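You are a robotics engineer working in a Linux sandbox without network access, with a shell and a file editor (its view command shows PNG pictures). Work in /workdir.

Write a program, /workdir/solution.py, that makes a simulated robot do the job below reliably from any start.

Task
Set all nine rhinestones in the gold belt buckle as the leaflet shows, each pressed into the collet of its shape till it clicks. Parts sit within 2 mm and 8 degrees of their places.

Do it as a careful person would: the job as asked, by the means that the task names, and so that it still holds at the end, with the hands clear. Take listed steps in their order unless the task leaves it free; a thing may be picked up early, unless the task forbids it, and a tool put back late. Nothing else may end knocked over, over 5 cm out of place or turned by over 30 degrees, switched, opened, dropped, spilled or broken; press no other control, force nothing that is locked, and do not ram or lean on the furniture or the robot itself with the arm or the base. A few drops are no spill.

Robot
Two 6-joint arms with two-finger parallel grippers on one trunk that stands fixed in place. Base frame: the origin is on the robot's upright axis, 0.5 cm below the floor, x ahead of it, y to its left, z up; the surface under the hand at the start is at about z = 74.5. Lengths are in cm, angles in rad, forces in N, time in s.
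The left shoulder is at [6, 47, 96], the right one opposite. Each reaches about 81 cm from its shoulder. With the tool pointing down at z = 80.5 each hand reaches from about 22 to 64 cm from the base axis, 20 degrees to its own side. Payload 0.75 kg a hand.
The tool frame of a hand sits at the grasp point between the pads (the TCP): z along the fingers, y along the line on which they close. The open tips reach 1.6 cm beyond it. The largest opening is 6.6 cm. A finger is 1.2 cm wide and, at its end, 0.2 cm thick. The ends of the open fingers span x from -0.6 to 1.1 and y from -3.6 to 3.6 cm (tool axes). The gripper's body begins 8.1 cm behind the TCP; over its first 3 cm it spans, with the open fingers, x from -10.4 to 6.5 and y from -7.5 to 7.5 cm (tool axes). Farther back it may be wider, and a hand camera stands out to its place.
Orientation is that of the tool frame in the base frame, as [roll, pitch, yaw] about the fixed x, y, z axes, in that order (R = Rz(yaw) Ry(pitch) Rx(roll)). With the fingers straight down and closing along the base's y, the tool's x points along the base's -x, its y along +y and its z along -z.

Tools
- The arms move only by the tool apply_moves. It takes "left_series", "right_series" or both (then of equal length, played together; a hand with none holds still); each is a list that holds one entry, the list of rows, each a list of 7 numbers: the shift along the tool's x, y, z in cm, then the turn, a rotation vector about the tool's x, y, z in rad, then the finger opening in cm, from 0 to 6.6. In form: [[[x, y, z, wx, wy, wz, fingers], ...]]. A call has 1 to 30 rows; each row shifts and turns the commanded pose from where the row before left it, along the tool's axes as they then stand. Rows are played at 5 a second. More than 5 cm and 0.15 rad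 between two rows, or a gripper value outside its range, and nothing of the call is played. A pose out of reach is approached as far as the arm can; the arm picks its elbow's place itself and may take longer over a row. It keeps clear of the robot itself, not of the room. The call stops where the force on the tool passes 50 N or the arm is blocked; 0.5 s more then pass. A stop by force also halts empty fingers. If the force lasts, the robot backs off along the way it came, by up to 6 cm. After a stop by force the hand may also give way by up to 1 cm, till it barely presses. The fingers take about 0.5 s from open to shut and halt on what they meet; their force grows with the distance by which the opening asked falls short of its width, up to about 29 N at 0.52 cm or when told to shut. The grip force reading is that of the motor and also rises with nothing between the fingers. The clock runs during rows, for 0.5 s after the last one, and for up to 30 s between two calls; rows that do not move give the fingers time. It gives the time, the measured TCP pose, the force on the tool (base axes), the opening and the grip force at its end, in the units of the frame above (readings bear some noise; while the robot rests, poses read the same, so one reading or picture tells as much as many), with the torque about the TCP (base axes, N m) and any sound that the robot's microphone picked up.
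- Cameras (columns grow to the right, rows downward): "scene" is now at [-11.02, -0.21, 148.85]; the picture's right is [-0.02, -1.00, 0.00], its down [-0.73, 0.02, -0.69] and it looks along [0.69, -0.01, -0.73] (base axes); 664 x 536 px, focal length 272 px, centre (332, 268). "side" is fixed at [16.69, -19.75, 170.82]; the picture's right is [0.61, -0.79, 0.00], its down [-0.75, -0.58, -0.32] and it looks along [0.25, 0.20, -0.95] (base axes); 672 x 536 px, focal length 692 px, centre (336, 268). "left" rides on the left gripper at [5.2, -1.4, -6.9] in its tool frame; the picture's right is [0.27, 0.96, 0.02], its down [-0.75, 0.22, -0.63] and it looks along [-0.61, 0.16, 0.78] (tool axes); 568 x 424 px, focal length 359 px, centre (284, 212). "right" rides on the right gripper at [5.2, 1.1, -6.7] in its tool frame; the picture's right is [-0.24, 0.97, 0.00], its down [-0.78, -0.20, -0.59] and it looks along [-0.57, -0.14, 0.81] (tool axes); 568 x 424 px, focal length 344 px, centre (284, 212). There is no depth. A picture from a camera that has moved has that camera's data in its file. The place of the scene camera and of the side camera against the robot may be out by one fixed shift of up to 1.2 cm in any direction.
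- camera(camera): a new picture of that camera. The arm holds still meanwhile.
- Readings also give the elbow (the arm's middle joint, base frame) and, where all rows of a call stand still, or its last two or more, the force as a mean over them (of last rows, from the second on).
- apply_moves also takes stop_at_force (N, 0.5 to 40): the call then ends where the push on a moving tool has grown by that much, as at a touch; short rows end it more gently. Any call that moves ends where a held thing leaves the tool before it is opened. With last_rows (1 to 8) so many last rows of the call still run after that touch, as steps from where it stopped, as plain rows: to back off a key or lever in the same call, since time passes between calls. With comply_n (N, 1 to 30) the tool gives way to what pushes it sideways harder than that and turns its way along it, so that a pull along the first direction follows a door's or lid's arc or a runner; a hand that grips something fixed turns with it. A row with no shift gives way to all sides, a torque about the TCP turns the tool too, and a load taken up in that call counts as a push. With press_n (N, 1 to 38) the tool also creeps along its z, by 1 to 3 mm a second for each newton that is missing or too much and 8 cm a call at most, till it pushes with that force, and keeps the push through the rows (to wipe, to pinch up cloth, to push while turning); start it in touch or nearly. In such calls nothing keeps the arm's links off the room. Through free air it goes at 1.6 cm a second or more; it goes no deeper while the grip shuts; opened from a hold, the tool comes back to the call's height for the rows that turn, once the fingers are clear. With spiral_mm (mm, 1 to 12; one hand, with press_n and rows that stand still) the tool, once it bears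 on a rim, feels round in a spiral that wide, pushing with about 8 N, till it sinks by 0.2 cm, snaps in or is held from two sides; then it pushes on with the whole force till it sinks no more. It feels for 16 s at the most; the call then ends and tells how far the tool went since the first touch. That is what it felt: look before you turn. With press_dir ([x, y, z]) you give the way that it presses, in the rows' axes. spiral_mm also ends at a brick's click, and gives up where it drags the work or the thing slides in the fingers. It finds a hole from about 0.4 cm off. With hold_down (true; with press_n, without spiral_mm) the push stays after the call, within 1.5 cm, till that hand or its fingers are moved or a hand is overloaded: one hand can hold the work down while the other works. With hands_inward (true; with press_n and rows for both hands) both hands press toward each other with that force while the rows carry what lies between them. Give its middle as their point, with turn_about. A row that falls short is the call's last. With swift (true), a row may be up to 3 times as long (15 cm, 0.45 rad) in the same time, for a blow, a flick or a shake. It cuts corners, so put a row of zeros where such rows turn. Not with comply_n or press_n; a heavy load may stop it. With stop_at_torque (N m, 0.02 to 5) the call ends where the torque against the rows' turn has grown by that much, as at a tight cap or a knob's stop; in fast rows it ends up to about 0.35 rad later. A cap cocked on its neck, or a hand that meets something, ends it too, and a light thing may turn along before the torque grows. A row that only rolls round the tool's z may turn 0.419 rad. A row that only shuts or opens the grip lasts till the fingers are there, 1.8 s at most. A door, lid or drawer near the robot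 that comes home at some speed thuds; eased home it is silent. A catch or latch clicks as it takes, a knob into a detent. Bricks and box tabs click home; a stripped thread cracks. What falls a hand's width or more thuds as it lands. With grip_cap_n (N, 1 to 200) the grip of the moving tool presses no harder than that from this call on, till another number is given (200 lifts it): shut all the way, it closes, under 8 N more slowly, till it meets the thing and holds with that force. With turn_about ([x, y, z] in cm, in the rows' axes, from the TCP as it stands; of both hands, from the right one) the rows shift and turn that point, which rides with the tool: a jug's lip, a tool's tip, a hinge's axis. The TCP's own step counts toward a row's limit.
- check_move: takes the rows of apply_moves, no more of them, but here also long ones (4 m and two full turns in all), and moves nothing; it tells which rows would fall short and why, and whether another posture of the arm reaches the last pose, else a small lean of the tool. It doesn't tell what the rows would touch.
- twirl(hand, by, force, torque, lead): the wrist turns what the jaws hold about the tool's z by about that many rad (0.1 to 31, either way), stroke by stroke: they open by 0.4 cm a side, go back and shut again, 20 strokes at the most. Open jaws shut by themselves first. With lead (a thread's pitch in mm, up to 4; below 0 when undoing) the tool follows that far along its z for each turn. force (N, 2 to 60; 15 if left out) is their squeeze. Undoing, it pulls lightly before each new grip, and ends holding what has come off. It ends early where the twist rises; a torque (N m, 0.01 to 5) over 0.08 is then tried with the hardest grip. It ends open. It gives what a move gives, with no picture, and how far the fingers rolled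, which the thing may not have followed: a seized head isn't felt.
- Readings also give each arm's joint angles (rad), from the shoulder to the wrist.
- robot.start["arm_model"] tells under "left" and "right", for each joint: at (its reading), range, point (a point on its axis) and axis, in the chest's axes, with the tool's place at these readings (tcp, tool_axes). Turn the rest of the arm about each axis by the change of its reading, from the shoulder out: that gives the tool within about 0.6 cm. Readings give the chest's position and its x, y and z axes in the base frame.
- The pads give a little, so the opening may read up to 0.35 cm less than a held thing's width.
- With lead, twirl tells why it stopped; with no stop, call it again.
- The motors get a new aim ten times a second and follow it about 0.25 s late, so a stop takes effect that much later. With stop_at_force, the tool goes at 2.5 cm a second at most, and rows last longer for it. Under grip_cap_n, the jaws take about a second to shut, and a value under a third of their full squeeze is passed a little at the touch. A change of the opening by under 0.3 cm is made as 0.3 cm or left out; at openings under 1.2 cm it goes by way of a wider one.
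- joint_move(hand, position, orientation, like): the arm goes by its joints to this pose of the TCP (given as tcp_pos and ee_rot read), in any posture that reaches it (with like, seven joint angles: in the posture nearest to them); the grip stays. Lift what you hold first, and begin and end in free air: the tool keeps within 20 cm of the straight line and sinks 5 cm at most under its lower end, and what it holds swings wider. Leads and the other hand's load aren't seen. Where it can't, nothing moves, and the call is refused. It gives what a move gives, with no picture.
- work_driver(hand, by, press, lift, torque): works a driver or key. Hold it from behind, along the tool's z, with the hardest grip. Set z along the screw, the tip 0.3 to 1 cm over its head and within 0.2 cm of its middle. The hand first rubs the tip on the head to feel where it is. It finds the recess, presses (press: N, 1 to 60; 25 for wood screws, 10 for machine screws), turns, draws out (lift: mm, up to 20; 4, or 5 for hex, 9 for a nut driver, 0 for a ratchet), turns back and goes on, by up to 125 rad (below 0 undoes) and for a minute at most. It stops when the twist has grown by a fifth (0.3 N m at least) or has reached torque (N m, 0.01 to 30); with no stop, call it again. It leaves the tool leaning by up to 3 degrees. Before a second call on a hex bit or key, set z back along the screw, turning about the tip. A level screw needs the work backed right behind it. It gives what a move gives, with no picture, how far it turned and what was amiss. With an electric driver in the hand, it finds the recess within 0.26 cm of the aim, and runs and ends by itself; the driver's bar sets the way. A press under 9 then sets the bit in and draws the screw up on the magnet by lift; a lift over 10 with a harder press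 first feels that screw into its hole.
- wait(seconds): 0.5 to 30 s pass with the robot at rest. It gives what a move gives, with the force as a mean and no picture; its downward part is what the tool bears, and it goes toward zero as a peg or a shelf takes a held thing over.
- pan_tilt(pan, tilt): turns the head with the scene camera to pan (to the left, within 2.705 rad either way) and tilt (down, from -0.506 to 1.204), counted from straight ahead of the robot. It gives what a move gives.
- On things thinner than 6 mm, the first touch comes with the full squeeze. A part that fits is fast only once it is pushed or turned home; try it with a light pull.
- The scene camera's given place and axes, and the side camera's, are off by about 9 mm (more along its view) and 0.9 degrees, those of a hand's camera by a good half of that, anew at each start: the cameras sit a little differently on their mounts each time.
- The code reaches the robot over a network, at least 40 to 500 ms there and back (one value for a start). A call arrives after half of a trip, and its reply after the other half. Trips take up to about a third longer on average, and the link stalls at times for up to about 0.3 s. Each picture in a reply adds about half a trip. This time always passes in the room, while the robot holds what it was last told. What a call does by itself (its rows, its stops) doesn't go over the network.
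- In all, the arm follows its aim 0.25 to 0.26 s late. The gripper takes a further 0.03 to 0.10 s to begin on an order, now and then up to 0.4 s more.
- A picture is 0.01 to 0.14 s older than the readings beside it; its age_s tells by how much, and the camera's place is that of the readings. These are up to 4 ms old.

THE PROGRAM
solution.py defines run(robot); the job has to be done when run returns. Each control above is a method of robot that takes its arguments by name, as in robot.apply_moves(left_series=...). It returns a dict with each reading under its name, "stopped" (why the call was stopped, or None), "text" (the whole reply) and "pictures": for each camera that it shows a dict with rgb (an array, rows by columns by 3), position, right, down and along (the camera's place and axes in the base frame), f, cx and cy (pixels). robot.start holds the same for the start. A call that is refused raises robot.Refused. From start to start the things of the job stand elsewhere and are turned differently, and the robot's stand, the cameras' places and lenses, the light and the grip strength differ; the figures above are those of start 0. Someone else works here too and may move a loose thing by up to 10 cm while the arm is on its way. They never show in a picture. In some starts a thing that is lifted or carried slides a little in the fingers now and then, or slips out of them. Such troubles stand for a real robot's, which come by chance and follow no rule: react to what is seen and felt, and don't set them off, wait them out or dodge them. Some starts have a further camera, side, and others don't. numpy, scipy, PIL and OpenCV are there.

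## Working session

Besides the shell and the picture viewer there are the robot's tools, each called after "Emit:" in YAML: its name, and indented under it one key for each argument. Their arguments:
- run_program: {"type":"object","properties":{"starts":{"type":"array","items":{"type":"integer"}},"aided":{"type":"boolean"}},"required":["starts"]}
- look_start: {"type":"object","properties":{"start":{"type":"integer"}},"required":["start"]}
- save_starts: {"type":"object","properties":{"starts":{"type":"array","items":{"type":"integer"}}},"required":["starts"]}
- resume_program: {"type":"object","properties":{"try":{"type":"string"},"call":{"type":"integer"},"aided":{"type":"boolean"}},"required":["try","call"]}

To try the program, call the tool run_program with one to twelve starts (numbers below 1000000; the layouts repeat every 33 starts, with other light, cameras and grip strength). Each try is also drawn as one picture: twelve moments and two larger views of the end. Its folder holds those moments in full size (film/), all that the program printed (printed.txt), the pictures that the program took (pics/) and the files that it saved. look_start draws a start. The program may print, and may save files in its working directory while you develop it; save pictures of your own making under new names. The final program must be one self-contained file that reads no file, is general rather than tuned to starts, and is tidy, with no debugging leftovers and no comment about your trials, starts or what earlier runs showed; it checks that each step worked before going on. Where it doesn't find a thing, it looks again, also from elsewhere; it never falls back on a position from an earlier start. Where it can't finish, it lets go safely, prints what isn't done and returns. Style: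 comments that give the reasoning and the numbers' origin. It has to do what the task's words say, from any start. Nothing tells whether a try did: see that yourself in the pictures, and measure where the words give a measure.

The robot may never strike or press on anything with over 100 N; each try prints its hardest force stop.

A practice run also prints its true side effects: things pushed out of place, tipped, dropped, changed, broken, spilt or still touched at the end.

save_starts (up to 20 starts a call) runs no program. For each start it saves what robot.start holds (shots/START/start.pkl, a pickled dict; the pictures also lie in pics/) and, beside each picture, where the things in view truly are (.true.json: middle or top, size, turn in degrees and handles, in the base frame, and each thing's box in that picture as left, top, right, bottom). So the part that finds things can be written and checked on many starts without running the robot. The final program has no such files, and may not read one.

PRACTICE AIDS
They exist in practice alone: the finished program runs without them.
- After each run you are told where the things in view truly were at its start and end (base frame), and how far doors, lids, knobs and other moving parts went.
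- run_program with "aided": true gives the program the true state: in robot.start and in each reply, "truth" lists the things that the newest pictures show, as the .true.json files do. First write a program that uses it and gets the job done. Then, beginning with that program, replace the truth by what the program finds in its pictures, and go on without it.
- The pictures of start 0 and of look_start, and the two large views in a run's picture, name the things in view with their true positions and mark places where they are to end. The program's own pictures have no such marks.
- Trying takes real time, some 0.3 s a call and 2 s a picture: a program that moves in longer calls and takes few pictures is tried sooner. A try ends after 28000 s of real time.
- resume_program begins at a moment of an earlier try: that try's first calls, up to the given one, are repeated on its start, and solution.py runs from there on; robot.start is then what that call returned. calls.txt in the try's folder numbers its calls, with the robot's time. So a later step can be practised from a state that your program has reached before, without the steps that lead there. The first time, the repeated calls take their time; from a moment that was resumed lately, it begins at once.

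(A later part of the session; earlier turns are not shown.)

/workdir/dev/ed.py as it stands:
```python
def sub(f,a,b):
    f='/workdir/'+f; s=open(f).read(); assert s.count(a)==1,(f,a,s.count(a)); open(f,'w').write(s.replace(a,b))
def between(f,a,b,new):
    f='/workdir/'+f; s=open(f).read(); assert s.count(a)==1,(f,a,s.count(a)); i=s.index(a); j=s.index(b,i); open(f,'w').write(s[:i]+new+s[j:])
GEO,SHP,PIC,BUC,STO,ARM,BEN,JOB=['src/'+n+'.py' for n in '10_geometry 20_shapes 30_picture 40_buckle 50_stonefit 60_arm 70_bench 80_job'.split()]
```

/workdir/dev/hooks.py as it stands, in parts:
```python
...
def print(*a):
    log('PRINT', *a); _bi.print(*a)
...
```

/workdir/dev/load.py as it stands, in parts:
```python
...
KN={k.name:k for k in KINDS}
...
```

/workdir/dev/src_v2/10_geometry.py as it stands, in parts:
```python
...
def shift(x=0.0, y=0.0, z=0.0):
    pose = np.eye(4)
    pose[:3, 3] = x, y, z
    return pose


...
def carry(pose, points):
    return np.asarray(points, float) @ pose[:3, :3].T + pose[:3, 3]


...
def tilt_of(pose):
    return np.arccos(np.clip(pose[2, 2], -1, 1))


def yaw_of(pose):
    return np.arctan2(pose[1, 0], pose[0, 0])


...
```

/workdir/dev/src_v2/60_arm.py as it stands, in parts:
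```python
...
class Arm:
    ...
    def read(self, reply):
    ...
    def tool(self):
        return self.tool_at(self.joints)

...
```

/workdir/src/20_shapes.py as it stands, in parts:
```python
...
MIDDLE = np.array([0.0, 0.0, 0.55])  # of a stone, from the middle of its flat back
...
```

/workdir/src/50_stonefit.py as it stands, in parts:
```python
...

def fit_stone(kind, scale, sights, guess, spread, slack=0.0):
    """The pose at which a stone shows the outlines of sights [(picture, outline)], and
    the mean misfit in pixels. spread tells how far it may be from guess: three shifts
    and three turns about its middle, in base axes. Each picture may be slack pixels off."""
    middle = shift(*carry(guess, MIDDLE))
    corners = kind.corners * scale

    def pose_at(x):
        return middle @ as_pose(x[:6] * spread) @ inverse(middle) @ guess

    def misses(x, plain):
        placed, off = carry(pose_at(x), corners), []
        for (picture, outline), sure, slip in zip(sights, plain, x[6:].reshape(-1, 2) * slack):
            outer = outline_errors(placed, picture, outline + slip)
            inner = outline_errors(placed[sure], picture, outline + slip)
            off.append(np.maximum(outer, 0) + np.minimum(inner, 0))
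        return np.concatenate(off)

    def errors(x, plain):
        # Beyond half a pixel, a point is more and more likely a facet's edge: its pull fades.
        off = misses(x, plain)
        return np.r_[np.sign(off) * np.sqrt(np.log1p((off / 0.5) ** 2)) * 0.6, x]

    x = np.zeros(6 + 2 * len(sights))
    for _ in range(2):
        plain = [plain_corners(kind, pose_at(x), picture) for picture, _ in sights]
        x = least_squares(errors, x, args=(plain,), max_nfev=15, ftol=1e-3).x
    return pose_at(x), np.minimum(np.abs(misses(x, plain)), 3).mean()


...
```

```bash
cd /workdir && python3 - <<'E'
exec(open('dev/ed.py').read())
sub(STO,'''def fit_stone(kind, scale, sights, guess, spread, slack=0.0):
    """The pose at which a stone shows the outlines of sights [(picture, outline)], and
    the mean misfit in pixels. spread tells how far it may be from guess: three shifts
    and three turns about its middle, in base axes. Each picture may be slack pixels off."""
    middle = shift(*carry(guess, MIDDLE))
''','''def fit_stone(kind, scale, sights, guess, spread, slack=0.0, axes=np.eye(3)):
    """The pose at which a stone shows the outlines of sights [(picture, outline)], and
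    the mean misfit in pixels. spread tells how far it may be from guess: three shifts
    and three turns about its middle, along axes. Each picture may be slack pixels off."""
    middle = shift(*carry(guess, MIDDLE))
    middle[:3, :3] = axes
''')
E
cat > dev/t18.py <<'E'
exec(open('dev/load.py').read())
D=pickle.load(open('/tmp/D.pkl','rb'))
OFF={'16':[.42,.22,.04],'t3':[-.27,-.1,-.05],'t8':[-.12,-.05,-.1],'t7':[-.42,-.08,-.05]}
E=[]
for d in D:
    if d['tag']!='held': continue
    k=KN[d['kind']]; P=d['new'][0][0]; t=d['truth']; per=360/len(k.turns); o=''; e=[]
    purple='purple' in k.name
    for sp in (None,[.2,.05,.03,.01,.02,.02],[.3,.05,.3,.02,.2,.1]):
        pose,m=(d['pose'],d['misfit']) if sp is None else fit_stone(k,d['scale'],d['new'],d['pose'],sp,0,P.tool[:3,:3])
        er=carry(pose,[0,0,.61])-t['centre']-OFF[d['name'][-2:]]; y=(np.degrees(yaw_of(pose))-t['yaw']+per/2)%per-per/2
        o+=' | xy %.2f z %5.2f yaw %4.1f t%3.0f m %.2f'%(np.hypot(*er[:2]),er[2],y,np.degrees(tilt_of(pose)),m); e.append(np.hypot(*er[:2]))
    E.append(e); print(d['name'][-2:],d['call'],k.name.split()[1][:3],'T%2d'%t['tilt'],len(d['new'][0][1]),o)
print(np.sqrt((np.array(E)**2).mean(0)))
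E
python3 dev/t18.py
```

```text
16 100 red T 0 42  | xy 0.06 z  0.00 yaw  0.6 t  0 m 0.14 | xy 0.05 z -0.01 yaw  0.7 t  1 m 0.09 | xy 0.05 z -0.03 yaw  0.8 t  1 m 0.07
16 175 gre T 0 33  | xy 0.06 z  0.03 yaw  1.0 t  0 m 0.20 | xy 0.06 z  0.01 yaw  0.7 t  0 m 0.40 | xy 0.04 z -0.08 yaw  0.8 t  0 m 0.32
16 220 gre T 0 34  | xy 0.07 z  0.00 yaw  0.5 t  0 m 0.77 | xy 0.07 z -0.01 yaw  0.5 t  1 m 0.77 | xy 0.05 z -0.11 yaw -0.7 t  2 m 0.71
16 261 pur T 0 39  | xy 0.28 z  0.07 yaw  1.0 t  0 m 2.11 | xy 0.08 z  0.13 yaw  0.8 t  0 m 0.30 | xy 0.05 z  0.10 yaw  0.5 t  1 m 0.35
16 303 pur T 0 39  | xy 0.09 z  0.01 yaw  0.5 t  0 m 0.42 | xy 0.08 z  0.01 yaw  1.3 t  0 m 0.30 | xy 0.10 z  0.07 yaw  1.3 t  2 m 0.26
16 374 pur T 0 38  | xy 0.13 z  0.03 yaw  0.8 t  0 m 0.54 | xy 0.13 z  0.04 yaw  1.8 t  1 m 0.56 | xy 0.15 z  0.12 yaw  2.0 t  4 m 0.15
16 441 pin T 0 32  | xy 0.09 z -0.00 yaw -3.3 t  0 m 0.84 | xy 0.09 z -0.01 yaw -3.2 t  0 m 0.39 | xy 0.15 z  0.13 yaw -2.1 t  3 m 0.08
16 498 pin T 0 34  | xy 0.07 z  0.01 yaw  1.4 t  0 m 0.26 | xy 0.07 z  0.01 yaw  1.3 t  0 m 0.14 | xy 0.09 z  0.05 yaw -1.7 t  2 m 0.09
16 549 pin T 1 35  | xy 0.03 z  0.08 yaw -0.0 t  0 m 0.19 | xy 0.03 z  0.08 yaw -0.1 t  0 m 0.13 | xy 0.02 z  0.11 yaw -1.3 t  3 m 0.11
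t3 105 red T 0 44  | xy 0.01 z  0.05 yaw  0.1 t  0 m 0.58 | xy 0.01 z  0.05 yaw  0.0 t  1 m 0.53 | xy 0.03 z  0.13 yaw -1.4 t  4 m 0.42
t3 151 gre T 0 28  | xy 0.09 z -0.01 yaw  0.4 t  0 m 1.20 | xy 0.09 z -0.01 yaw  0.1 t  0 m 1.15 | xy 0.13 z -0.14 yaw  0.2 t 10 m 0.51
t3 218 gre T 0 38  | xy 0.04 z  0.20 yaw  0.1 t  0 m 1.48 | xy 0.06 z  0.18 yaw -0.0 t  0 m 1.17 | xy 0.08 z  0.08 yaw  0.1 t  8 m 0.29
t3 261 pur T 0 49  | xy 0.06 z  0.04 yaw  0.7 t  0 m 0.18 | xy 0.06 z  0.04 yaw  0.8 t  0 m 0.12 | xy 0.07 z  0.06 yaw  0.8 t  1 m 0.12
t3 313 pur T 0 36  | xy 0.05 z  0.04 yaw -0.7 t  0 m 0.26 | xy 0.04 z  0.06 yaw  0.0 t  0 m 0.27 | xy 0.03 z  0.18 yaw  0.3 t  3 m 0.17
t3 615 pin T 1 32  | xy 0.03 z  0.04 yaw  0.6 t  0 m 0.85 | xy 0.02 z  0.04 yaw  0.6 t  0 m 0.36 | xy 0.02 z  0.06 yaw  0.9 t  1 m 0.32
t3 687 pin T 1 20  | xy 0.01 z -0.02 yaw  1.8 t  0 m 0.76 | xy 0.02 z -0.01 yaw  1.8 t  0 m 0.32 | xy 0.06 z  0.10 yaw  1.9 t  1 m 0.21
t3 753 pin T 0 34  | xy 0.10 z  0.08 yaw -0.7 t  0 m 0.80 | xy 0.10 z  0.08 yaw -0.7 t  0 m 0.41 | xy 0.10 z  0.08 yaw -0.4 t  0 m 0.41
t3 801 pin T 0 23  | xy 0.02 z  0.05 yaw  0.6 t  0 m 0.59 | xy 0.02 z  0.06 yaw  0.7 t  0 m 0.23 | xy 0.05 z  0.16 yaw -2.5 t  2 m 0.16
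t3 843 pin T 0 33  | xy 0.03 z -0.00 yaw  1.8 t  0 m 0.57 | xy 0.05 z -0.00 yaw  1.8 t  0 m 0.30 | xy 0.03 z  0.06 yaw  1.8 t  1 m 0.28
t3 887 pin T 1 26  | xy 0.05 z  0.02 yaw -0.6 t  0 m 0.72 | xy 0.04 z  0.04 yaw -0.7 t  0 m 0.56 | xy 0.03 z  0.06 yaw -2.2 t  6 m 0.28
t8 118 red T 1 42  | xy 0.07 z -0.06 yaw -0.1 t  0 m 0.83 | xy 0.08 z -0.06 yaw  0.2 t  1 m 0.48 | xy 0.07 z  0.00 yaw -0.2 t  3 m 0.57
t8 185 gre T 0 38  | xy 0.07 z -0.10 yaw  0.1 t  0 m 0.46 | xy 0.10 z -0.13 yaw  0.1 t  0 m 0.40 | xy 0.13 z -0.19 yaw -0.2 t  0 m 0.29
t8 230 gre T 1 31  | xy 0.15 z  0.04 yaw -1.0 t  0 m 0.99 | xy 0.18 z  0.05 yaw -1.7 t  0 m 0.44 | xy 0.18 z  0.10 yaw -4.9 t  3 m 0.19
t8 271 pur T 0 31  | xy 0.06 z -0.07 yaw  0.1 t  0 m 0.96 | xy 0.07 z -0.07 yaw  0.5 t  0 m 0.31 | xy 0.07 z -0.04 yaw  0.5 t  3 m 0.29
t8 310 pur T 0 32  | xy 0.04 z -0.09 yaw -1.1 t  0 m 0.20 | xy 0.06 z -0.08 yaw -1.1 t  0 m 0.29 | xy 0.05 z  0.13 yaw -2.0 t  4 m 0.14
t8 361 pur T 1 36  | xy 0.20 z  0.07 yaw -0.7 t  0 m 0.48 | xy 0.20 z  0.07 yaw -0.7 t  0 m 0.08 | xy 0.17 z  0.09 yaw  0.1 t  2 m 0.13
t8 459 pin T 0 34  | xy 0.08 z  0.02 yaw  0.6 t  0 m 0.24 | xy 0.07 z  0.02 yaw  0.4 t  0 m 0.20 | xy 0.08 z  0.13 yaw -0.9 t  6 m 0.02
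t8 528 pin T 0 29  | xy 0.02 z  0.03 yaw -1.8 t  0 m 0.99 | xy 0.02 z  0.03 yaw -1.7 t  0 m 0.59 | xy 0.08 z  0.17 yaw  0.2 t  3 m 0.50
t8 569 pin T 0 29  | xy 0.04 z -0.12 yaw -1.3 t  0 m 1.19 | xy 0.01 z -0.11 yaw -1.3 t  0 m 0.12 | xy 0.02 z -0.05 yaw -1.1 t  0 m 0.06
t8 616 pin T 0 30  | xy 0.01 z -0.01 yaw -0.3 t  0 m 1.16 | xy 0.04 z -0.01 yaw -0.3 t  0 m 0.11 | xy 0.07 z  0.05 yaw  0.3 t  2 m 0.03
t8 661 pin T 1 36  | xy 0.09 z  0.01 yaw -1.4 t  1 m 0.39 | xy 0.09 z  0.02 yaw -1.4 t  1 m 0.35 | xy 0.10 z  0.06 yaw -1.5 t  1 m 0.33
t8 728 pin T 0 33  | xy 0.06 z -0.02 yaw -1.9 t  0 m 0.10 | xy 0.07 z -0.02 yaw -1.8 t  0 m 0.11 | xy 0.10 z  0.10 yaw  0.5 t  2 m 0.06
t8 789 pin T 1 30  | xy 0.03 z  0.02 yaw  4.8 t  0 m 0.13 | xy 0.02 z  0.03 yaw  4.7 t  0 m 0.07 | xy 0.01 z  0.10 yaw  4.6 t  3 m 0.02
t7 101 red T 0 26  | xy 0.06 z  0.06 yaw -0.8 t  0 m 1.33 | xy 0.04 z  0.07 yaw -0.9 t  0 m 0.63 | xy 0.03 z  0.07 yaw -0.9 t  2 m 0.61
t7 159 gre T 1 33  | xy 0.02 z  0.02 yaw -0.5 t  0 m 0.15 | xy 0.02 z  0.03 yaw -0.6 t  0 m 0.13 | xy 0.03 z  0.05 yaw -0.7 t  1 m 0.11
t7 201 gre T 0 36  | xy 0.06 z  0.05 yaw -0.6 t  0 m 0.44 | xy 0.06 z  0.03 yaw -0.7 t  0 m 0.20 | xy 0.09 z -0.03 yaw -0.7 t  3 m 0.18
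t7 243 gre T 1 37  | xy 0.04 z  0.08 yaw  0.1 t  0 m 0.46 | xy 0.05 z  0.06 yaw -0.0 t  1 m 0.35 | xy 0.11 z -0.03 yaw -0.0 t 10 m 0.23
[0.084 0.076 0.085]
```

```bash
cd /workdir && ls && wc -l src/*.py && cat build.sh && cat src/10_geometry.py src/20_shapes.py src/30_picture.py
```

```text
build.sh
dev
pics
runs
shots
solution.py
src
start0
  112 src/10_geometry.py
  104 src/20_shapes.py
   73 src/30_picture.py
  126 src/40_buckle.py
  123 src/50_stonefit.py
  245 src/60_arm.py
  239 src/70_bench.py
  435 src/80_job.py
 1457 total
#!/bin/bash
# build.sh [final|extra.py]
cd /workdir
if [ "$1" = final ]; then cat src/*.py | grep -v '#DEV$' > solution.py; else cat src/*.py dev/hooks.py $1 > solution.py; fi
python3 -c "compile(open('solution.py').read(),'solution.py','exec')" && wc -l solution.py
import itertools

import cv2
import numpy as np
from scipy.ndimage import map_coordinates
from scipy.optimize import least_squares, minimize
from scipy.spatial import ConvexHull
from scipy.spatial.transform import Rotation

# ---------------------------------------------------------------------------
# Poses are 4 x 4 matrices; lengths are in cm, angles in rad.
# ---------------------------------------------------------------------------


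def shift(x=0.0, y=0.0, z=0.0):
    pose = np.eye(4)
    pose[:3, 3] = x, y, z
    return pose


def about(axis, angle):
    """A turn about the axis 0, 1 or 2."""
    i, j = (axis + 1) % 3, (axis + 2) % 3
    pose = np.eye(4)
    pose[i, i] = pose[j, j] = np.cos(angle)
    pose[j, i] = np.sin(angle)
    pose[i, j] = -pose[j, i]
    return pose


def as_pose(vector):
    """Six numbers, a shift and a rotation vector, as a pose."""
    pose = shift(*vector[:3])
    pose[:3, :3] = cv2.Rodrigues(np.array(vector[3:], float))[0]
    return pose


def as_vector(pose):
    return np.r_[pose[:3, 3], Rotation.from_matrix(pose[:3, :3]).as_rotvec()]


def inverse(pose):
    back = np.eye(4)
    back[:3, :3] = pose[:3, :3].T
    back[:3, 3] = -pose[:3, 3] @ pose[:3, :3]
    return back


def carry(pose, points):
    return np.asarray(points, float) @ pose[:3, :3].T + pose[:3, 3]


def unit(vectors):
    return vectors / np.maximum(np.linalg.norm(vectors, axis=-1, keepdims=True), 1e-9)


def at_height(points, z):
    points = np.asarray(points, float)
    return np.concatenate([points, np.full(points.shape[:-1] + (1,), z)], axis=-1)


def tilt_of(pose):
    return np.arccos(np.clip(pose[2, 2], -1, 1))


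def yaw_of(pose):
    return np.arctan2(pose[1, 0], pose[0, 0])


def apart(a, b):
    """The level distance between two points."""
    return np.hypot(a[0] - b[0], a[1] - b[1])


def pointing(heading, lean, roll=0.0):
    """The tool's turn with its x (the camera's side) toward heading and the fingers
    pointing down, toward that side by lean. The line on which they close slopes by roll."""
    return about(2, heading) @ about(0, np.pi + roll) @ about(1, lean)


# ---------------------------------------------------------------------------
# The arm's links, as robot.start["arm_model"] gives them. The six joints are
# counted the right arm's way round for both arms.
# ---------------------------------------------------------------------------

SHOULDER = {"left": np.array([6.0, 47.0, 96.0]), "right": np.array([6.0, -47.0, 96.0])}
UPPER_ARM, FOREARM, HAND = 30.58, 30.0, 20.0
CRANK = 0.1957  # the elbow sits this far round from the upper arm's own line


def forward(side, q):
    upper = about(2, q[0]) @ about(1, q[1] + CRANK)
    elbow = SHOULDER[side] + UPPER_ARM * upper[:3, 2]
    wrist = shift(*elbow) @ about(2, q[0]) @ about(1, q[1] + q[2]) @ shift(z=FOREARM)
    return wrist @ about(2, q[3]) @ about(1, q[4]) @ about(2, q[5]) @ shift(z=HAND)


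def joints_for(side, tool):
    """The elbow-up, wrist-down joint angles for a tool pose; None if too far."""
    wrist = tool[:3, 3] - HAND * tool[:3, 2] - SHOULDER[side]
    span = np.linalg.norm(wrist)
    cosine = (span ** 2 - UPPER_ARM ** 2 - FOREARM ** 2) / (2 * UPPER_ARM * FOREARM)
    if abs(cosine) > 1:
        return None
    bend = np.arccos(cosine)
    waist = np.arctan2(wrist[1], wrist[0])
    upper = np.arccos(wrist[2] / span) - np.arctan2(FOREARM * np.sin(bend), UPPER_ARM + FOREARM * cosine)
    m = (about(2, waist) @ about(1, upper + bend)).T @ tool
    return np.array([waist, upper - CRANK, bend + CRANK, np.arctan2(m[1, 2], m[0, 2]),
                     tilt_of(m), np.arctan2(m[2, 1], -m[2, 0])])


# ---------------------------------------------------------------------------
# Shapes, measured with the hand cameras for a buckle 16.25 cm long. Buckle,
# block and stones share one scale, which the program measures anew.
# The buckle's x runs along it; its origin is the middle of its face.
# ---------------------------------------------------------------------------

BUCKLE = np.array([8.12, 4.91])  # half axes
BLOCK = np.array([9.7, 6.4])  # half sides of the block that cradles it
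FACE_HEIGHT = 2.7  # of the buckle's face over the table
WALL, FLARE, WALL_WIDTH = 0.383, 0.06, 0.198  # a collet's wall
GIRDLE, STONE_HEIGHT = 0.79, 1.2  # a stone's sides are upright as far as the girdle
PROUD = 0.2  # how far over its seat a stone rests in its collet till it is pressed
MIDDLE = np.array([0.0, 0.0, 0.55])  # of a stone, from the middle of its flat back


def octagon(a, b, corner):
    half = np.array([[a, b - corner], [a - corner, b], [corner - a, b], [-a, b - corner]])
    return np.r_[half, -half]


def navette(width, flank, tip):
    half = np.array([[width, 0], flank, tip, [-tip[0], tip[1]], [-flank[0], flank[1]]])
    return np.r_[half, -half]


def circle(count):
    angles = (np.arange(count) + 0.5) * 2 * np.pi / count
    return np.c_[np.cos(angles), np.sin(angles)]


def mirrored(x, y):
    return sorted(set(itertools.product((x, -x), (y, -y))))


class Kind:
    """One cut of stone and its collets.

    colour: hue, its tolerance and the least saturation of a pixel;
    saturation: the range of a whole stone's upper quartile, which parts red from pink;
    turns: in how many ways it fits its collet;
    faces: directions (degrees) of the sides to grip it by, each with a cost."""

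    def __init__(self, name, colour, saturation, foot, collet, places, turns, faces):
        self.name, self.colour, self.saturation = name, colour, saturation
        # The hues from the stone's own up to 28 degrees short of the gold's: their middle and tolerance.
        low, high = (colour[0] - colour[1], 375) if colour[0] > 180 else (71, colour[0] + colour[1])
        self.tinge = (low + high) / 2, (high - low) / 2
        self.foot, self.collet, self.places = foot, collet, places
        self.turns = np.arange(turns) * 2 * np.pi / turns
        self.faces = [(np.radians(angle), cost) for angle, cost in faces]
        self.area = ConvexHull(foot).volume
        self.corners = np.r_[at_height(foot, 0.0), at_height(foot, GIRDLE),
                             at_height(0.8 * foot, 1.02), at_height(0.5 * foot, STONE_HEIGHT)]
        self.hull = ConvexHull(self.corners)


# In the leaflet's order. A pointed stone's ends are only 3 mm wide: a poor grip.
KINDS = [
    Kind("oblong red", (355, 14, 0.36), (0.64, 1.1), octagon(1.04, 1.51, 0.47),
         octagon(1.084, 1.561, 0.502), mirrored(0, 0), 2, [(0, 0), (90, 0)]),
    Kind("square green", (145, 45, 0.22), (0.4, 1.1), octagon(0.85, 0.85, 0.19),
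         octagon(0.894, 0.894, 0.213), mirrored(3.519, 0), 4, [(0, 0)]),
    Kind("pointed purple", (270, 28, 0.28), (0.42, 1.1), navette(0.66, [0.49, 0.765], [0.135, 1.275]),
         navette(0.702, [0.539, 0.775], [0.174, 1.32]), mirrored(6.5625, 0), 2,
         [(-12.3, 0), (12.3, 0), (90, 1.5)]),
    Kind("round pink", (335, 24, 0.22), (0.33, 0.68), 0.707 * circle(12),
         0.752 * circle(12), mirrored(1.997, 3.233), 12, [(0, 0)]),
]


def wall_cuts():
    """Cuts through the collets' walls, about every 0.3 cm. Gives each cut's four
    corners (inner foot, inner top, outer top, outer foot) and the wall's direction."""
    cuts, directions = [], []
    for kind in KINDS:
        for place, (a, b) in itertools.product(kind.places, zip(kind.collet, np.roll(kind.collet, -1, 0))):
            along = unit(b - a)
            outward = np.outer([0, FLARE, WALL_WIDTH, WALL_WIDTH], [along[1], -along[0]])
            count = max(1, int(np.linalg.norm(b - a) / 0.3))
            for point in np.linspace(a, b, count + 2)[1:-1]:
                cuts.append(np.c_[point + place + outward, [0, WALL, WALL, 0]])
                directions.append([*along, 0])
    return np.array(cuts), np.array(directions)


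CUTS, CUT_DIRECTIONS = wall_cuts()

# The hand, in the tool's axes, as the other hand's camera shows it. A finger is a
# wedge between two rectangles; their y counts from half the opening.
FINGER_END = np.array([[-0.17, 0.0, 1.6], [0.78, 0.14, 1.6]])
FINGER_ROOT = np.array([[-2.38, 0.62, -4.5], [2.05, 2.81, -4.5]])
FINGER = np.array([low + (high - low) * [u, v, 0] for low, high in np.linspace(FINGER_END, FINGER_ROOT, 25)
                   for u, v in itertools.product((0, 0.5, 1), repeat=2)])
TIP = np.array([0.3, 0.0, 1.6])
BODY = np.array([*itertools.product((-2.5, 2.5), np.linspace(-7.5, 7.5, 7), (-7.6,)),  # the rail
                 *itertools.product((-10.5, -8, -5.5), (-2.3, 0, 2.3), (-9.6, -13.7)),  # the rear bracket
                 *itertools.product((4, 6.6), (-2.8, 0, 2.8), (-6.3, -9.3)),  # the camera
                 *itertools.product((-4, 4), (-4, 4), (-13, -22))])  # the wrist


def finger(opening, sign):
    return (FINGER + [0, opening / 2, 0]) * [1, sign, 1]


# ---------------------------------------------------------------------------
# Pictures
# ---------------------------------------------------------------------------


def sample(image, pixels, order=1):
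    """The image's values at pixels (..., 2); zero outside it."""
    return map_coordinates(image, [pixels[..., 1], pixels[..., 0]], order=order)


def disc(radius):
    return cv2.getStructuringElement(cv2.MORPH_ELLIPSE, (2 * radius + 1, 2 * radius + 1))


def colour_cast(rgb):
    """A camera's gain per colour, from the near-grey pixels (table, block, paper)."""
    pixels = rgb[::3, ::3].reshape(-1, 3).astype(np.float32)
    top = pixels.max(1)
    grey = pixels[(pixels.min(1) > 0.7 * top) & (top > 50) & (top < 245)]
    if len(grey) < 100:
        return np.ones(3, np.float32)
    return np.median(grey / grey.mean(1, keepdims=True), axis=0)


class Picture:
    """A white-balanced picture and the pose of its camera (right, down, along)."""

    def __init__(self, data, cast):
        self.rgb = cv2.GaussianBlur(np.asarray(data["rgb"], np.float32) / cast, (0, 0), 0.6)
        self.hue, self.saturation, self.value = cv2.split(cv2.cvtColor(self.rgb, cv2.COLOR_RGB2HSV))
        self.f = data["f"]
        self.centre = np.array([data["cx"], data["cy"]]) - 0.5  # a pixel's middle is its index
        self.pose = shift(*data["position"])
        axes = np.array([data["right"], data["down"], data["along"]]).T
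        self.pose[:3, :3] = Rotation.from_matrix(axes).as_matrix()
        self.hidden = np.zeros(self.hue.shape, np.uint8)  # where known things show, such as fingers

    def project(self, points):
        local = carry(inverse(self.pose), points)
        return local[..., :2] / np.maximum(local[..., 2:], 0.2) * self.f + self.centre

    def hide(self, corners):
        """Marks the picture of a convex body, and three pixels round it, as not to be used."""
        hull = cv2.convexHull(self.project(corners).round().astype(np.int32))
        cv2.polylines(cv2.fillConvexPoly(self.hidden, hull, 1), [hull], True, 1, 6)

    def rays(self, pixels):
        return unit(at_height((pixels - self.centre) / self.f, 1.0) @ self.pose[:3, :3].T)

    def on_level(self, pixels, z):
        """Where the rays through pixels meet the level z (far away if they don't)."""
        rays = self.rays(pixels)
        return self.pose[:3, 3] + rays * (z - self.pose[2, 3]) / np.minimum(rays[..., 2:], -1e-3)

    def pixels_per_cm(self, point):
        return self.f / max(carry(inverse(self.pose), point)[2], 0.2)

    def plan(self, image, frame, half, step):
        """The image laid out on the x-y plane of frame, rows along its y."""
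        x, y = np.meshgrid(*(np.arange(-round(h / step), round(h / step) + 1) * step for h in half))
        pixels = self.project(carry(frame, at_height(np.dstack([x, y]), 0.0)))
        return cv2.remap(image.astype(np.float32), pixels.astype(np.float32), None, cv2.INTER_LINEAR)

    def coloured(self, hue, within, saturation, levels=14):
        """The pixels of a colour. With under 14 grey levels of it, a dark pixel's hue may be only grain."""
        off = np.abs((self.hue - hue + 180) % 360 - 180)
        strong = (self.saturation > saturation) & (self.saturation * self.value > levels)
        return ((off < within) & strong).astype(np.uint8)

    def gold(self):
        return self.coloured(43, 17, 0.45)
```

```bash
cd /workdir && cat src/40_buckle.py src/50_stonefit.py
```

```text
# ---------------------------------------------------------------------------
# The buckle and the leaflet in a picture
# ---------------------------------------------------------------------------


def spot_buckle(picture, level):
    """The rough pose of a gold oval of the buckle's size on a dark ground, or None."""
    step, half = 0.2, np.array([30.0, 50.0])
    frame = shift(50.0, 0.0, level)  # all of the table that the arms reach
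    gold = (picture.plan(picture.gold(), frame, half, step) > 0.5).astype(np.uint8)
    gold = cv2.morphologyEx(cv2.morphologyEx(gold, cv2.MORPH_CLOSE, disc(2)), cv2.MORPH_OPEN, disc(3))
    best, best_score = None, 0.0
    for contour in cv2.findContours(gold, cv2.RETR_LIST, cv2.CHAIN_APPROX_NONE)[0]:
        m = cv2.moments(cv2.convexHull(contour))
        if m["m00"] * step ** 2 < 50:
            continue
        spread, axes = np.linalg.eigh(np.array([[m["mu20"], m["mu11"]], [m["mu11"], m["mu02"]]]) / m["m00"])
        size = 2 * step * np.sqrt(spread[::-1])  # an ellipse's half axes are twice its deviations
        along = axes[:, 1] * (-1 if axes[1, 1] > 0 else 1)
        pose = frame @ shift(*(np.array([m["m10"], m["m01"]]) / m["m00"] * step - half))
        pose = pose @ about(2, np.arctan2(along[1], along[0]))
        inside, around = (np.median(sample(picture.value, picture.project(carry(pose, at_height(ring, 0)))))
                          for ring in (0.7 * size * circle(60), (size + 0.7) * circle(60)))
        # The leaflet's drawings are ovals too, but darker than the paper round them.
        score = 0.3 + (inside - around) / (inside + around + 1) - 2 * np.abs(np.log(size / BUCKLE)).max()
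        if score > best_score:
            best, best_score = pose, score
    return best


def lock_on_buckle(picture, guess, scale):
    """Draws a pose that is up to 2 cm off to within a few pixels: first by the gold
    oval's edge, then by the collets' rims, on pictures that are less and less blurred."""
    gold = cv2.morphologyEx(picture.gold(), cv2.MORPH_CLOSE, disc(2))
    middle = picture.project(guess[:3, 3])
    contours = cv2.findContours(gold, cv2.RETR_EXTERNAL, cv2.CHAIN_APPROX_NONE)[0]
    if not contours:
        return guess
    oval = np.zeros_like(gold)
    cv2.fillPoly(oval, [max(contours, key=lambda c: cv2.pointPolygonTest(cv2.convexHull(c), middle, True))], 1)
    light = np.log(picture.rgb[..., :2].mean(2) + 20)
    edges = np.minimum(np.hypot(cv2.Sobel(light, -1, 1, 0), cv2.Sobel(light, -1, 0, 1)), 0.6)
    edges *= cv2.erode(oval, disc(6))
    rim, walls = at_height(BUCKLE * circle(200), 0) * scale, CUTS.mean(1) * scale
    units = np.array([1, 1, 1, 1 / 8, 1 / 8, 1 / 8])  # a turn counts as far as it moves the buckle's ends

    def mean_at(image, points, x):
        pixels = picture.project(carry(guess @ as_pose(x * units), points))
        return sample(image, np.clip(pixels, 0, np.array(image.shape[::-1]) - 1)).mean()

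    def mismatch(x, soft_oval, soft_edges, grow):
        step = mean_at(soft_oval, rim / grow, x) - mean_at(soft_oval, rim * grow, x)
        return 0.003 * x @ x - step - mean_at(soft_edges, walls, x)

    x = np.zeros(6)
    for blur, oval_weight, edge_weight in ((14, 1, 0), (7, 1, 1), (3.5, 0.2, 3), (2, 0.2, 3)):
        soft = (oval_weight * cv2.GaussianBlur(oval.astype(float), (0, 0), blur),
                edge_weight * cv2.GaussianBlur(edges.astype(float), (0, 0), blur), 1 + 0.006 * blur)
        x = minimize(mismatch, x, soft, method="BFGS", options={"eps": 1e-3, "maxiter": 40}).x
    return guess @ as_pose(x * units)


def wall_edges(picture, pose, scale, reach):
    """Seeks the collets' edges within reach pixels of where pose puts them. Gives the
    model's points, the edges' normals in the picture, and where along these they lie."""
    cuts = picture.project(carry(pose, CUTS * scale))
    along = unit(picture.project(carry(pose, (CUTS[:, 1] + 0.05 * CUT_DIRECTIONS) * scale)) - cuts[:, 1])
    normals = along[:, ::-1] * [-1, 1]
    normals *= np.sign(((cuts[:, 2] - cuts[:, 1]) * normals).sum(1))[:, None]
    across = (cuts * normals[:, None]).sum(2)
    # A wall's side shows as a dark band; its two edges part only if it is 3 pixels wide.
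    shown = np.diff(across, axis=1)[:, ::2] > 3
    bare = cv2.erode(cv2.morphologyEx(picture.gold(), cv2.MORPH_CLOSE, disc(7)) & ~picture.hidden, disc(2))
    shown = np.repeat(shown & (sample(bare, cuts, 0) > 0).reshape(-1, 2, 2).all(2), 2, axis=1)
    offsets = np.arange(-reach - 0.7, reach + 0.71, 0.1)
    light = sample(picture.rgb[..., :2].mean(2), cuts[:, :, None] + normals[:, None, None] * offsets[:, None])
    steps = (light[..., 14:] - light[..., :-14]) * np.array([-1, 1, -1, 1])[:, None]
    if reach > 2:  # a wide search could mix up the edges, so it moves a cut's edges together
        steps = np.repeat((steps * shown[..., None]).sum(1, keepdims=True), 4, axis=1)
    best = steps.argmax(2)
    cut, edge = np.nonzero(shown & (steps.max(2) > 8) & (best > 0) & (best < steps.shape[2] - 1))
    return CUTS[cut, edge] * scale, normals[cut], across[cut, edge] + offsets[7:-7][best[cut, edge]]


def fit_buckle(picture, guess, scale, spread, least):
    """The buckle's pose from its collets' edges, or None unless at least that many bear it out.
    spread tells how far it may be from guess: three shifts and three turns."""
    def errors(x, points, normals, found):
        pixels = picture.project(carry(guess @ as_pose(x * spread), points))
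        return np.r_[(pixels * normals).sum(1) - found, x]

    x = np.zeros(6)
    for reach in (7, 5, 3, 1.8):
        edges = wall_edges(picture, guess @ as_pose(x * spread), scale, reach)
        if len(edges[0]) < least:
            return None
        result = least_squares(errors, x, args=edges, loss="cauchy", f_scale=0.7)
        x = result.x
    log("fit_buckle", len(edges[0]), np.median(np.abs(result.fun)), x * spread)  #DEV
    # A true fit is good to a fifth of a pixel; chance edges lie about one pixel off.
    return guess @ as_pose(x * spread) if np.median(np.abs(result.fun)) < 0.45 else None


# The leaflet leans back at 70 degrees. Its dark drawings, on a card 42 cm wide:
# middle (from the middle of its foot) and half sides.
LEAFLET_SLOPE = np.radians(70)
DRAWINGS = np.array([[12.4, 7.1, 6.7, 4.3], [-2.5, 7.8, 6.7, 3.4], [-14.7, 20, 4.4, 2.2], [-4.9, 18.9, 5.4, 4.4]])


def spot_leaflet(picture, buckle):
    """The pose of the leaflet's foot, from its coloured drawings on white paper."""
    colourful = cv2.GaussianBlur(np.clip(picture.saturation, 0.12, 0.45), (0, 0), 1.0).astype(float)
    rings = np.array([[d[:2] + (d[2:] + grow) * circle(20) for d in DRAWINGS] for grow in (-0.9, 0.9)])
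    rings = carry(about(0, LEAFLET_SLOPE), at_height(rings, 0))

    def foot(x):
        return shift(*(buckle[:3, 3] + [x[0], x[1], -FACE_HEIGHT])) @ about(2, x[2] - np.pi / 2)

    def mismatch(x):
        inside, outside = sample(colourful, picture.project(carry(foot(x), rings * x[3])))
        return (outside - inside).mean()

    grid = itertools.product(np.arange(8, 23, 1.5), np.arange(-18, 19, 1.5), np.arange(-0.36, 0.4, 0.12), (0.95, 1.02))
    return foot(minimize(mismatch, min(grid, key=mismatch), method="Nelder-Mead").x)


# ---------------------------------------------------------------------------
# A stone's pose from its outline
# ---------------------------------------------------------------------------


def blobs(picture, kind):
    """The patches of a kind's colour, as (middle pixel, area, pixels)."""
    pure = cv2.morphologyEx(picture.coloured(*kind.colour) & ~picture.hidden, cv2.MORPH_OPEN, np.ones((2, 2)))
    # Next to gold, the facets that mirror it take on a hue between the stone's and its own.
    tinged = picture.coloured(*kind.tinge, 0.2, levels=6) & ~picture.hidden
    tinged &= cv2.dilate(pure, disc(9)) & cv2.dilate(cv2.erode(picture.gold(), disc(1)), disc(11))
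    mask = pure | cv2.morphologyEx(tinged, cv2.MORPH_OPEN, disc(1))
    # Highlights split a stone's colour, so patches two pixels apart count as one.
    count, labels, boxes, _ = cv2.connectedComponentsWithStats(cv2.dilate(mask, disc(1)))
    found = []
    for label in range(1, count):
        x, y, width, height, _ = boxes[label]
        box = np.s_[y:y + height, x:x + width]
        patch = (labels[box] == label) & (mask[box] > 0)
        if kind.saturation[0] < np.percentile(picture.saturation[box][patch], 75) < kind.saturation[1]:
            pixels = np.argwhere(patch)[:, ::-1] + [x, y]
            found.append((pixels.mean(0), len(pixels), pixels))
    return found


def outline_of(picture, pixels):
    """Sub-pixel points on a patch's rim, leaving out what borders on something hidden."""
    hull = cv2.convexHull(pixels.astype(np.int32))[:, 0].astype(float)
    hull = np.r_[hull, hull[:1]]
    run = np.r_[0, np.cumsum(np.linalg.norm(np.diff(hull, axis=0), axis=1))]
    steps = np.linspace(0, run[-1], 72, endpoint=False)
    points = np.c_[np.interp(steps, run, hull[:, 0]), np.interp(steps, run, hull[:, 1])]
    normals = unit(np.roll(points, -2, 0) - np.roll(points, 2, 0))[:, ::-1] * [1, -1]
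    # The colour mask is good to two pixels; the edge is where the colour changes fastest.
    offsets = np.arange(-3.0, 3.01, 0.125)
    line = points[:, None] + normals[:, None] * offsets[:, None]
    colour = np.dstack([sample(picture.rgb[..., c], line) for c in range(3)])
    change = colour[:, 12:] - colour[:, :-12]
    # Facets differ in brightness and the rim in colour, so brightness counts less.
    strength = np.linalg.norm(change - 0.7 * change.mean(2, keepdims=True), axis=2)
    best = strength.argmax(1)
    points = points + normals * offsets[6:-6][best, None]
    clear = sample(1.0 - picture.hidden, points + 2 * normals) > 0.99
    return points[clear & (best > 0) & (best < strength.shape[1] - 1) & (strength.max(1) > 5)]


def outline_errors(corners, picture, outline):
    """How far (pixels) each outline point lies outside the picture of a convex body."""
    hull = picture.project(corners)
    hull = hull[cv2.convexHull(hull.astype(np.float32), returnPoints=False)[:, 0]]
    normals = unit(np.roll(hull, -1, 0) - hull)[:, ::-1] * [1, -1]
    return (outline @ normals.T - (hull * normals).sum(1)).max(1)


def plain_corners(kind, pose, picture):
    """The corners of those faces that show their colour. A face that the camera
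    grazes within 16 degrees mirrors the table and may or may not be seen."""
    eye = carry(inverse(pose), picture.pose[:3, 3])
    facing = (unit(eye - kind.corners[kind.hull.simplices].mean(1)) * kind.hull.equations[:, :3]).sum(1)
    return np.unique(kind.hull.simplices[facing > 0.28])


def fit_stone(kind, scale, sights, guess, spread, slack=0.0, axes=np.eye(3)):
    """The pose at which a stone shows the outlines of sights [(picture, outline)], and
    the mean misfit in pixels. spread tells how far it may be from guess: three shifts
    and three turns about its middle, along axes. Each picture may be slack pixels off."""
    middle = shift(*carry(guess, MIDDLE))
    middle[:3, :3] = axes
    corners = kind.corners * scale

    def pose_at(x):
        return middle @ as_pose(x[:6] * spread) @ inverse(middle) @ guess

    def misses(x, plain):
        placed, off = carry(pose_at(x), corners), []
        for (picture, outline), sure, slip in zip(sights, plain, x[6:].reshape(-1, 2) * slack):
            outer = outline_errors(placed, picture, outline + slip)
            inner = outline_errors(placed[sure], picture, outline + slip)
            off.append(np.maximum(outer, 0) + np.minimum(inner, 0))
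        return np.concatenate(off)

    def errors(x, plain):
        # Beyond half a pixel, a point is more and more likely a facet's edge: its pull fades.
        off = misses(x, plain)
        return np.r_[np.sign(off) * np.sqrt(np.log1p((off / 0.5) ** 2)) * 0.6, x]

    x = np.zeros(6 + 2 * len(sights))
    for _ in range(2):
        plain = [plain_corners(kind, pose_at(x), picture) for picture, _ in sights]
        x = least_squares(errors, x, args=(plain,), max_nfev=15, ftol=1e-3).x
    return pose_at(x), np.minimum(np.abs(misses(x, plain)), 3).mean()


def crossing(sights):
    """The point nearest to the rays through the middles of the outlines."""
    across = [np.eye(3) - np.outer(ray, ray) for ray in (p.rays(o.mean(0)) for p, o in sights)]
    return np.linalg.solve(sum(across), sum(a @ p.pose[:3, 3] for a, (p, _) in zip(across, sights)))


def fit_lying_stone(kind, scale, sights):
    """A loose stone's pose and misfit. It is taken to lie flat on its back unless another
    attitude fits clearly better: leaning by more than a collet will right, on a side, face down."""
    middle = shift(*crossing(sights))

    def rough(pose):
        placed = carry(pose, kind.corners * scale)
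        return sum(np.abs(outline_errors(placed, *sight)).mean() for sight in sights)

    def best_of(attitudes, tries, tilt):
        poses = [middle @ about(2, yaw) @ attitude @ shift(*-MIDDLE)
                 for attitude in attitudes for yaw in np.arange(0, 2 * np.pi, 0.27)]
        fits = [fit_stone(kind, scale, sights, pose, [0.5, 0.5, 0.5, tilt, tilt, 0.3], slack=1.0)
                for pose in sorted(poses, key=rough)[:tries]]
        return min(fits, key=lambda fit: fit[1])

    flat = best_of([np.eye(4)], 2, 0.0)
    sides = [about(1, np.pi / 2) @ about(2, angle) for angle in (0, np.pi / 2)]
    other = min(best_of([np.eye(4)], 1, 0.3), best_of(sides, 4, 0.2), best_of([about(0, np.pi)], 1, 0.1),
                key=lambda fit: fit[1])
    log("lying", kind.name, flat[1], other[1], np.degrees(tilt_of(other[0])))  #DEV
    return other if other[1] < 0.7 * flat[1] - 0.05 and tilt_of(other[0]) > 0.22 else (flat[0], min(flat[1], other[1]))
```

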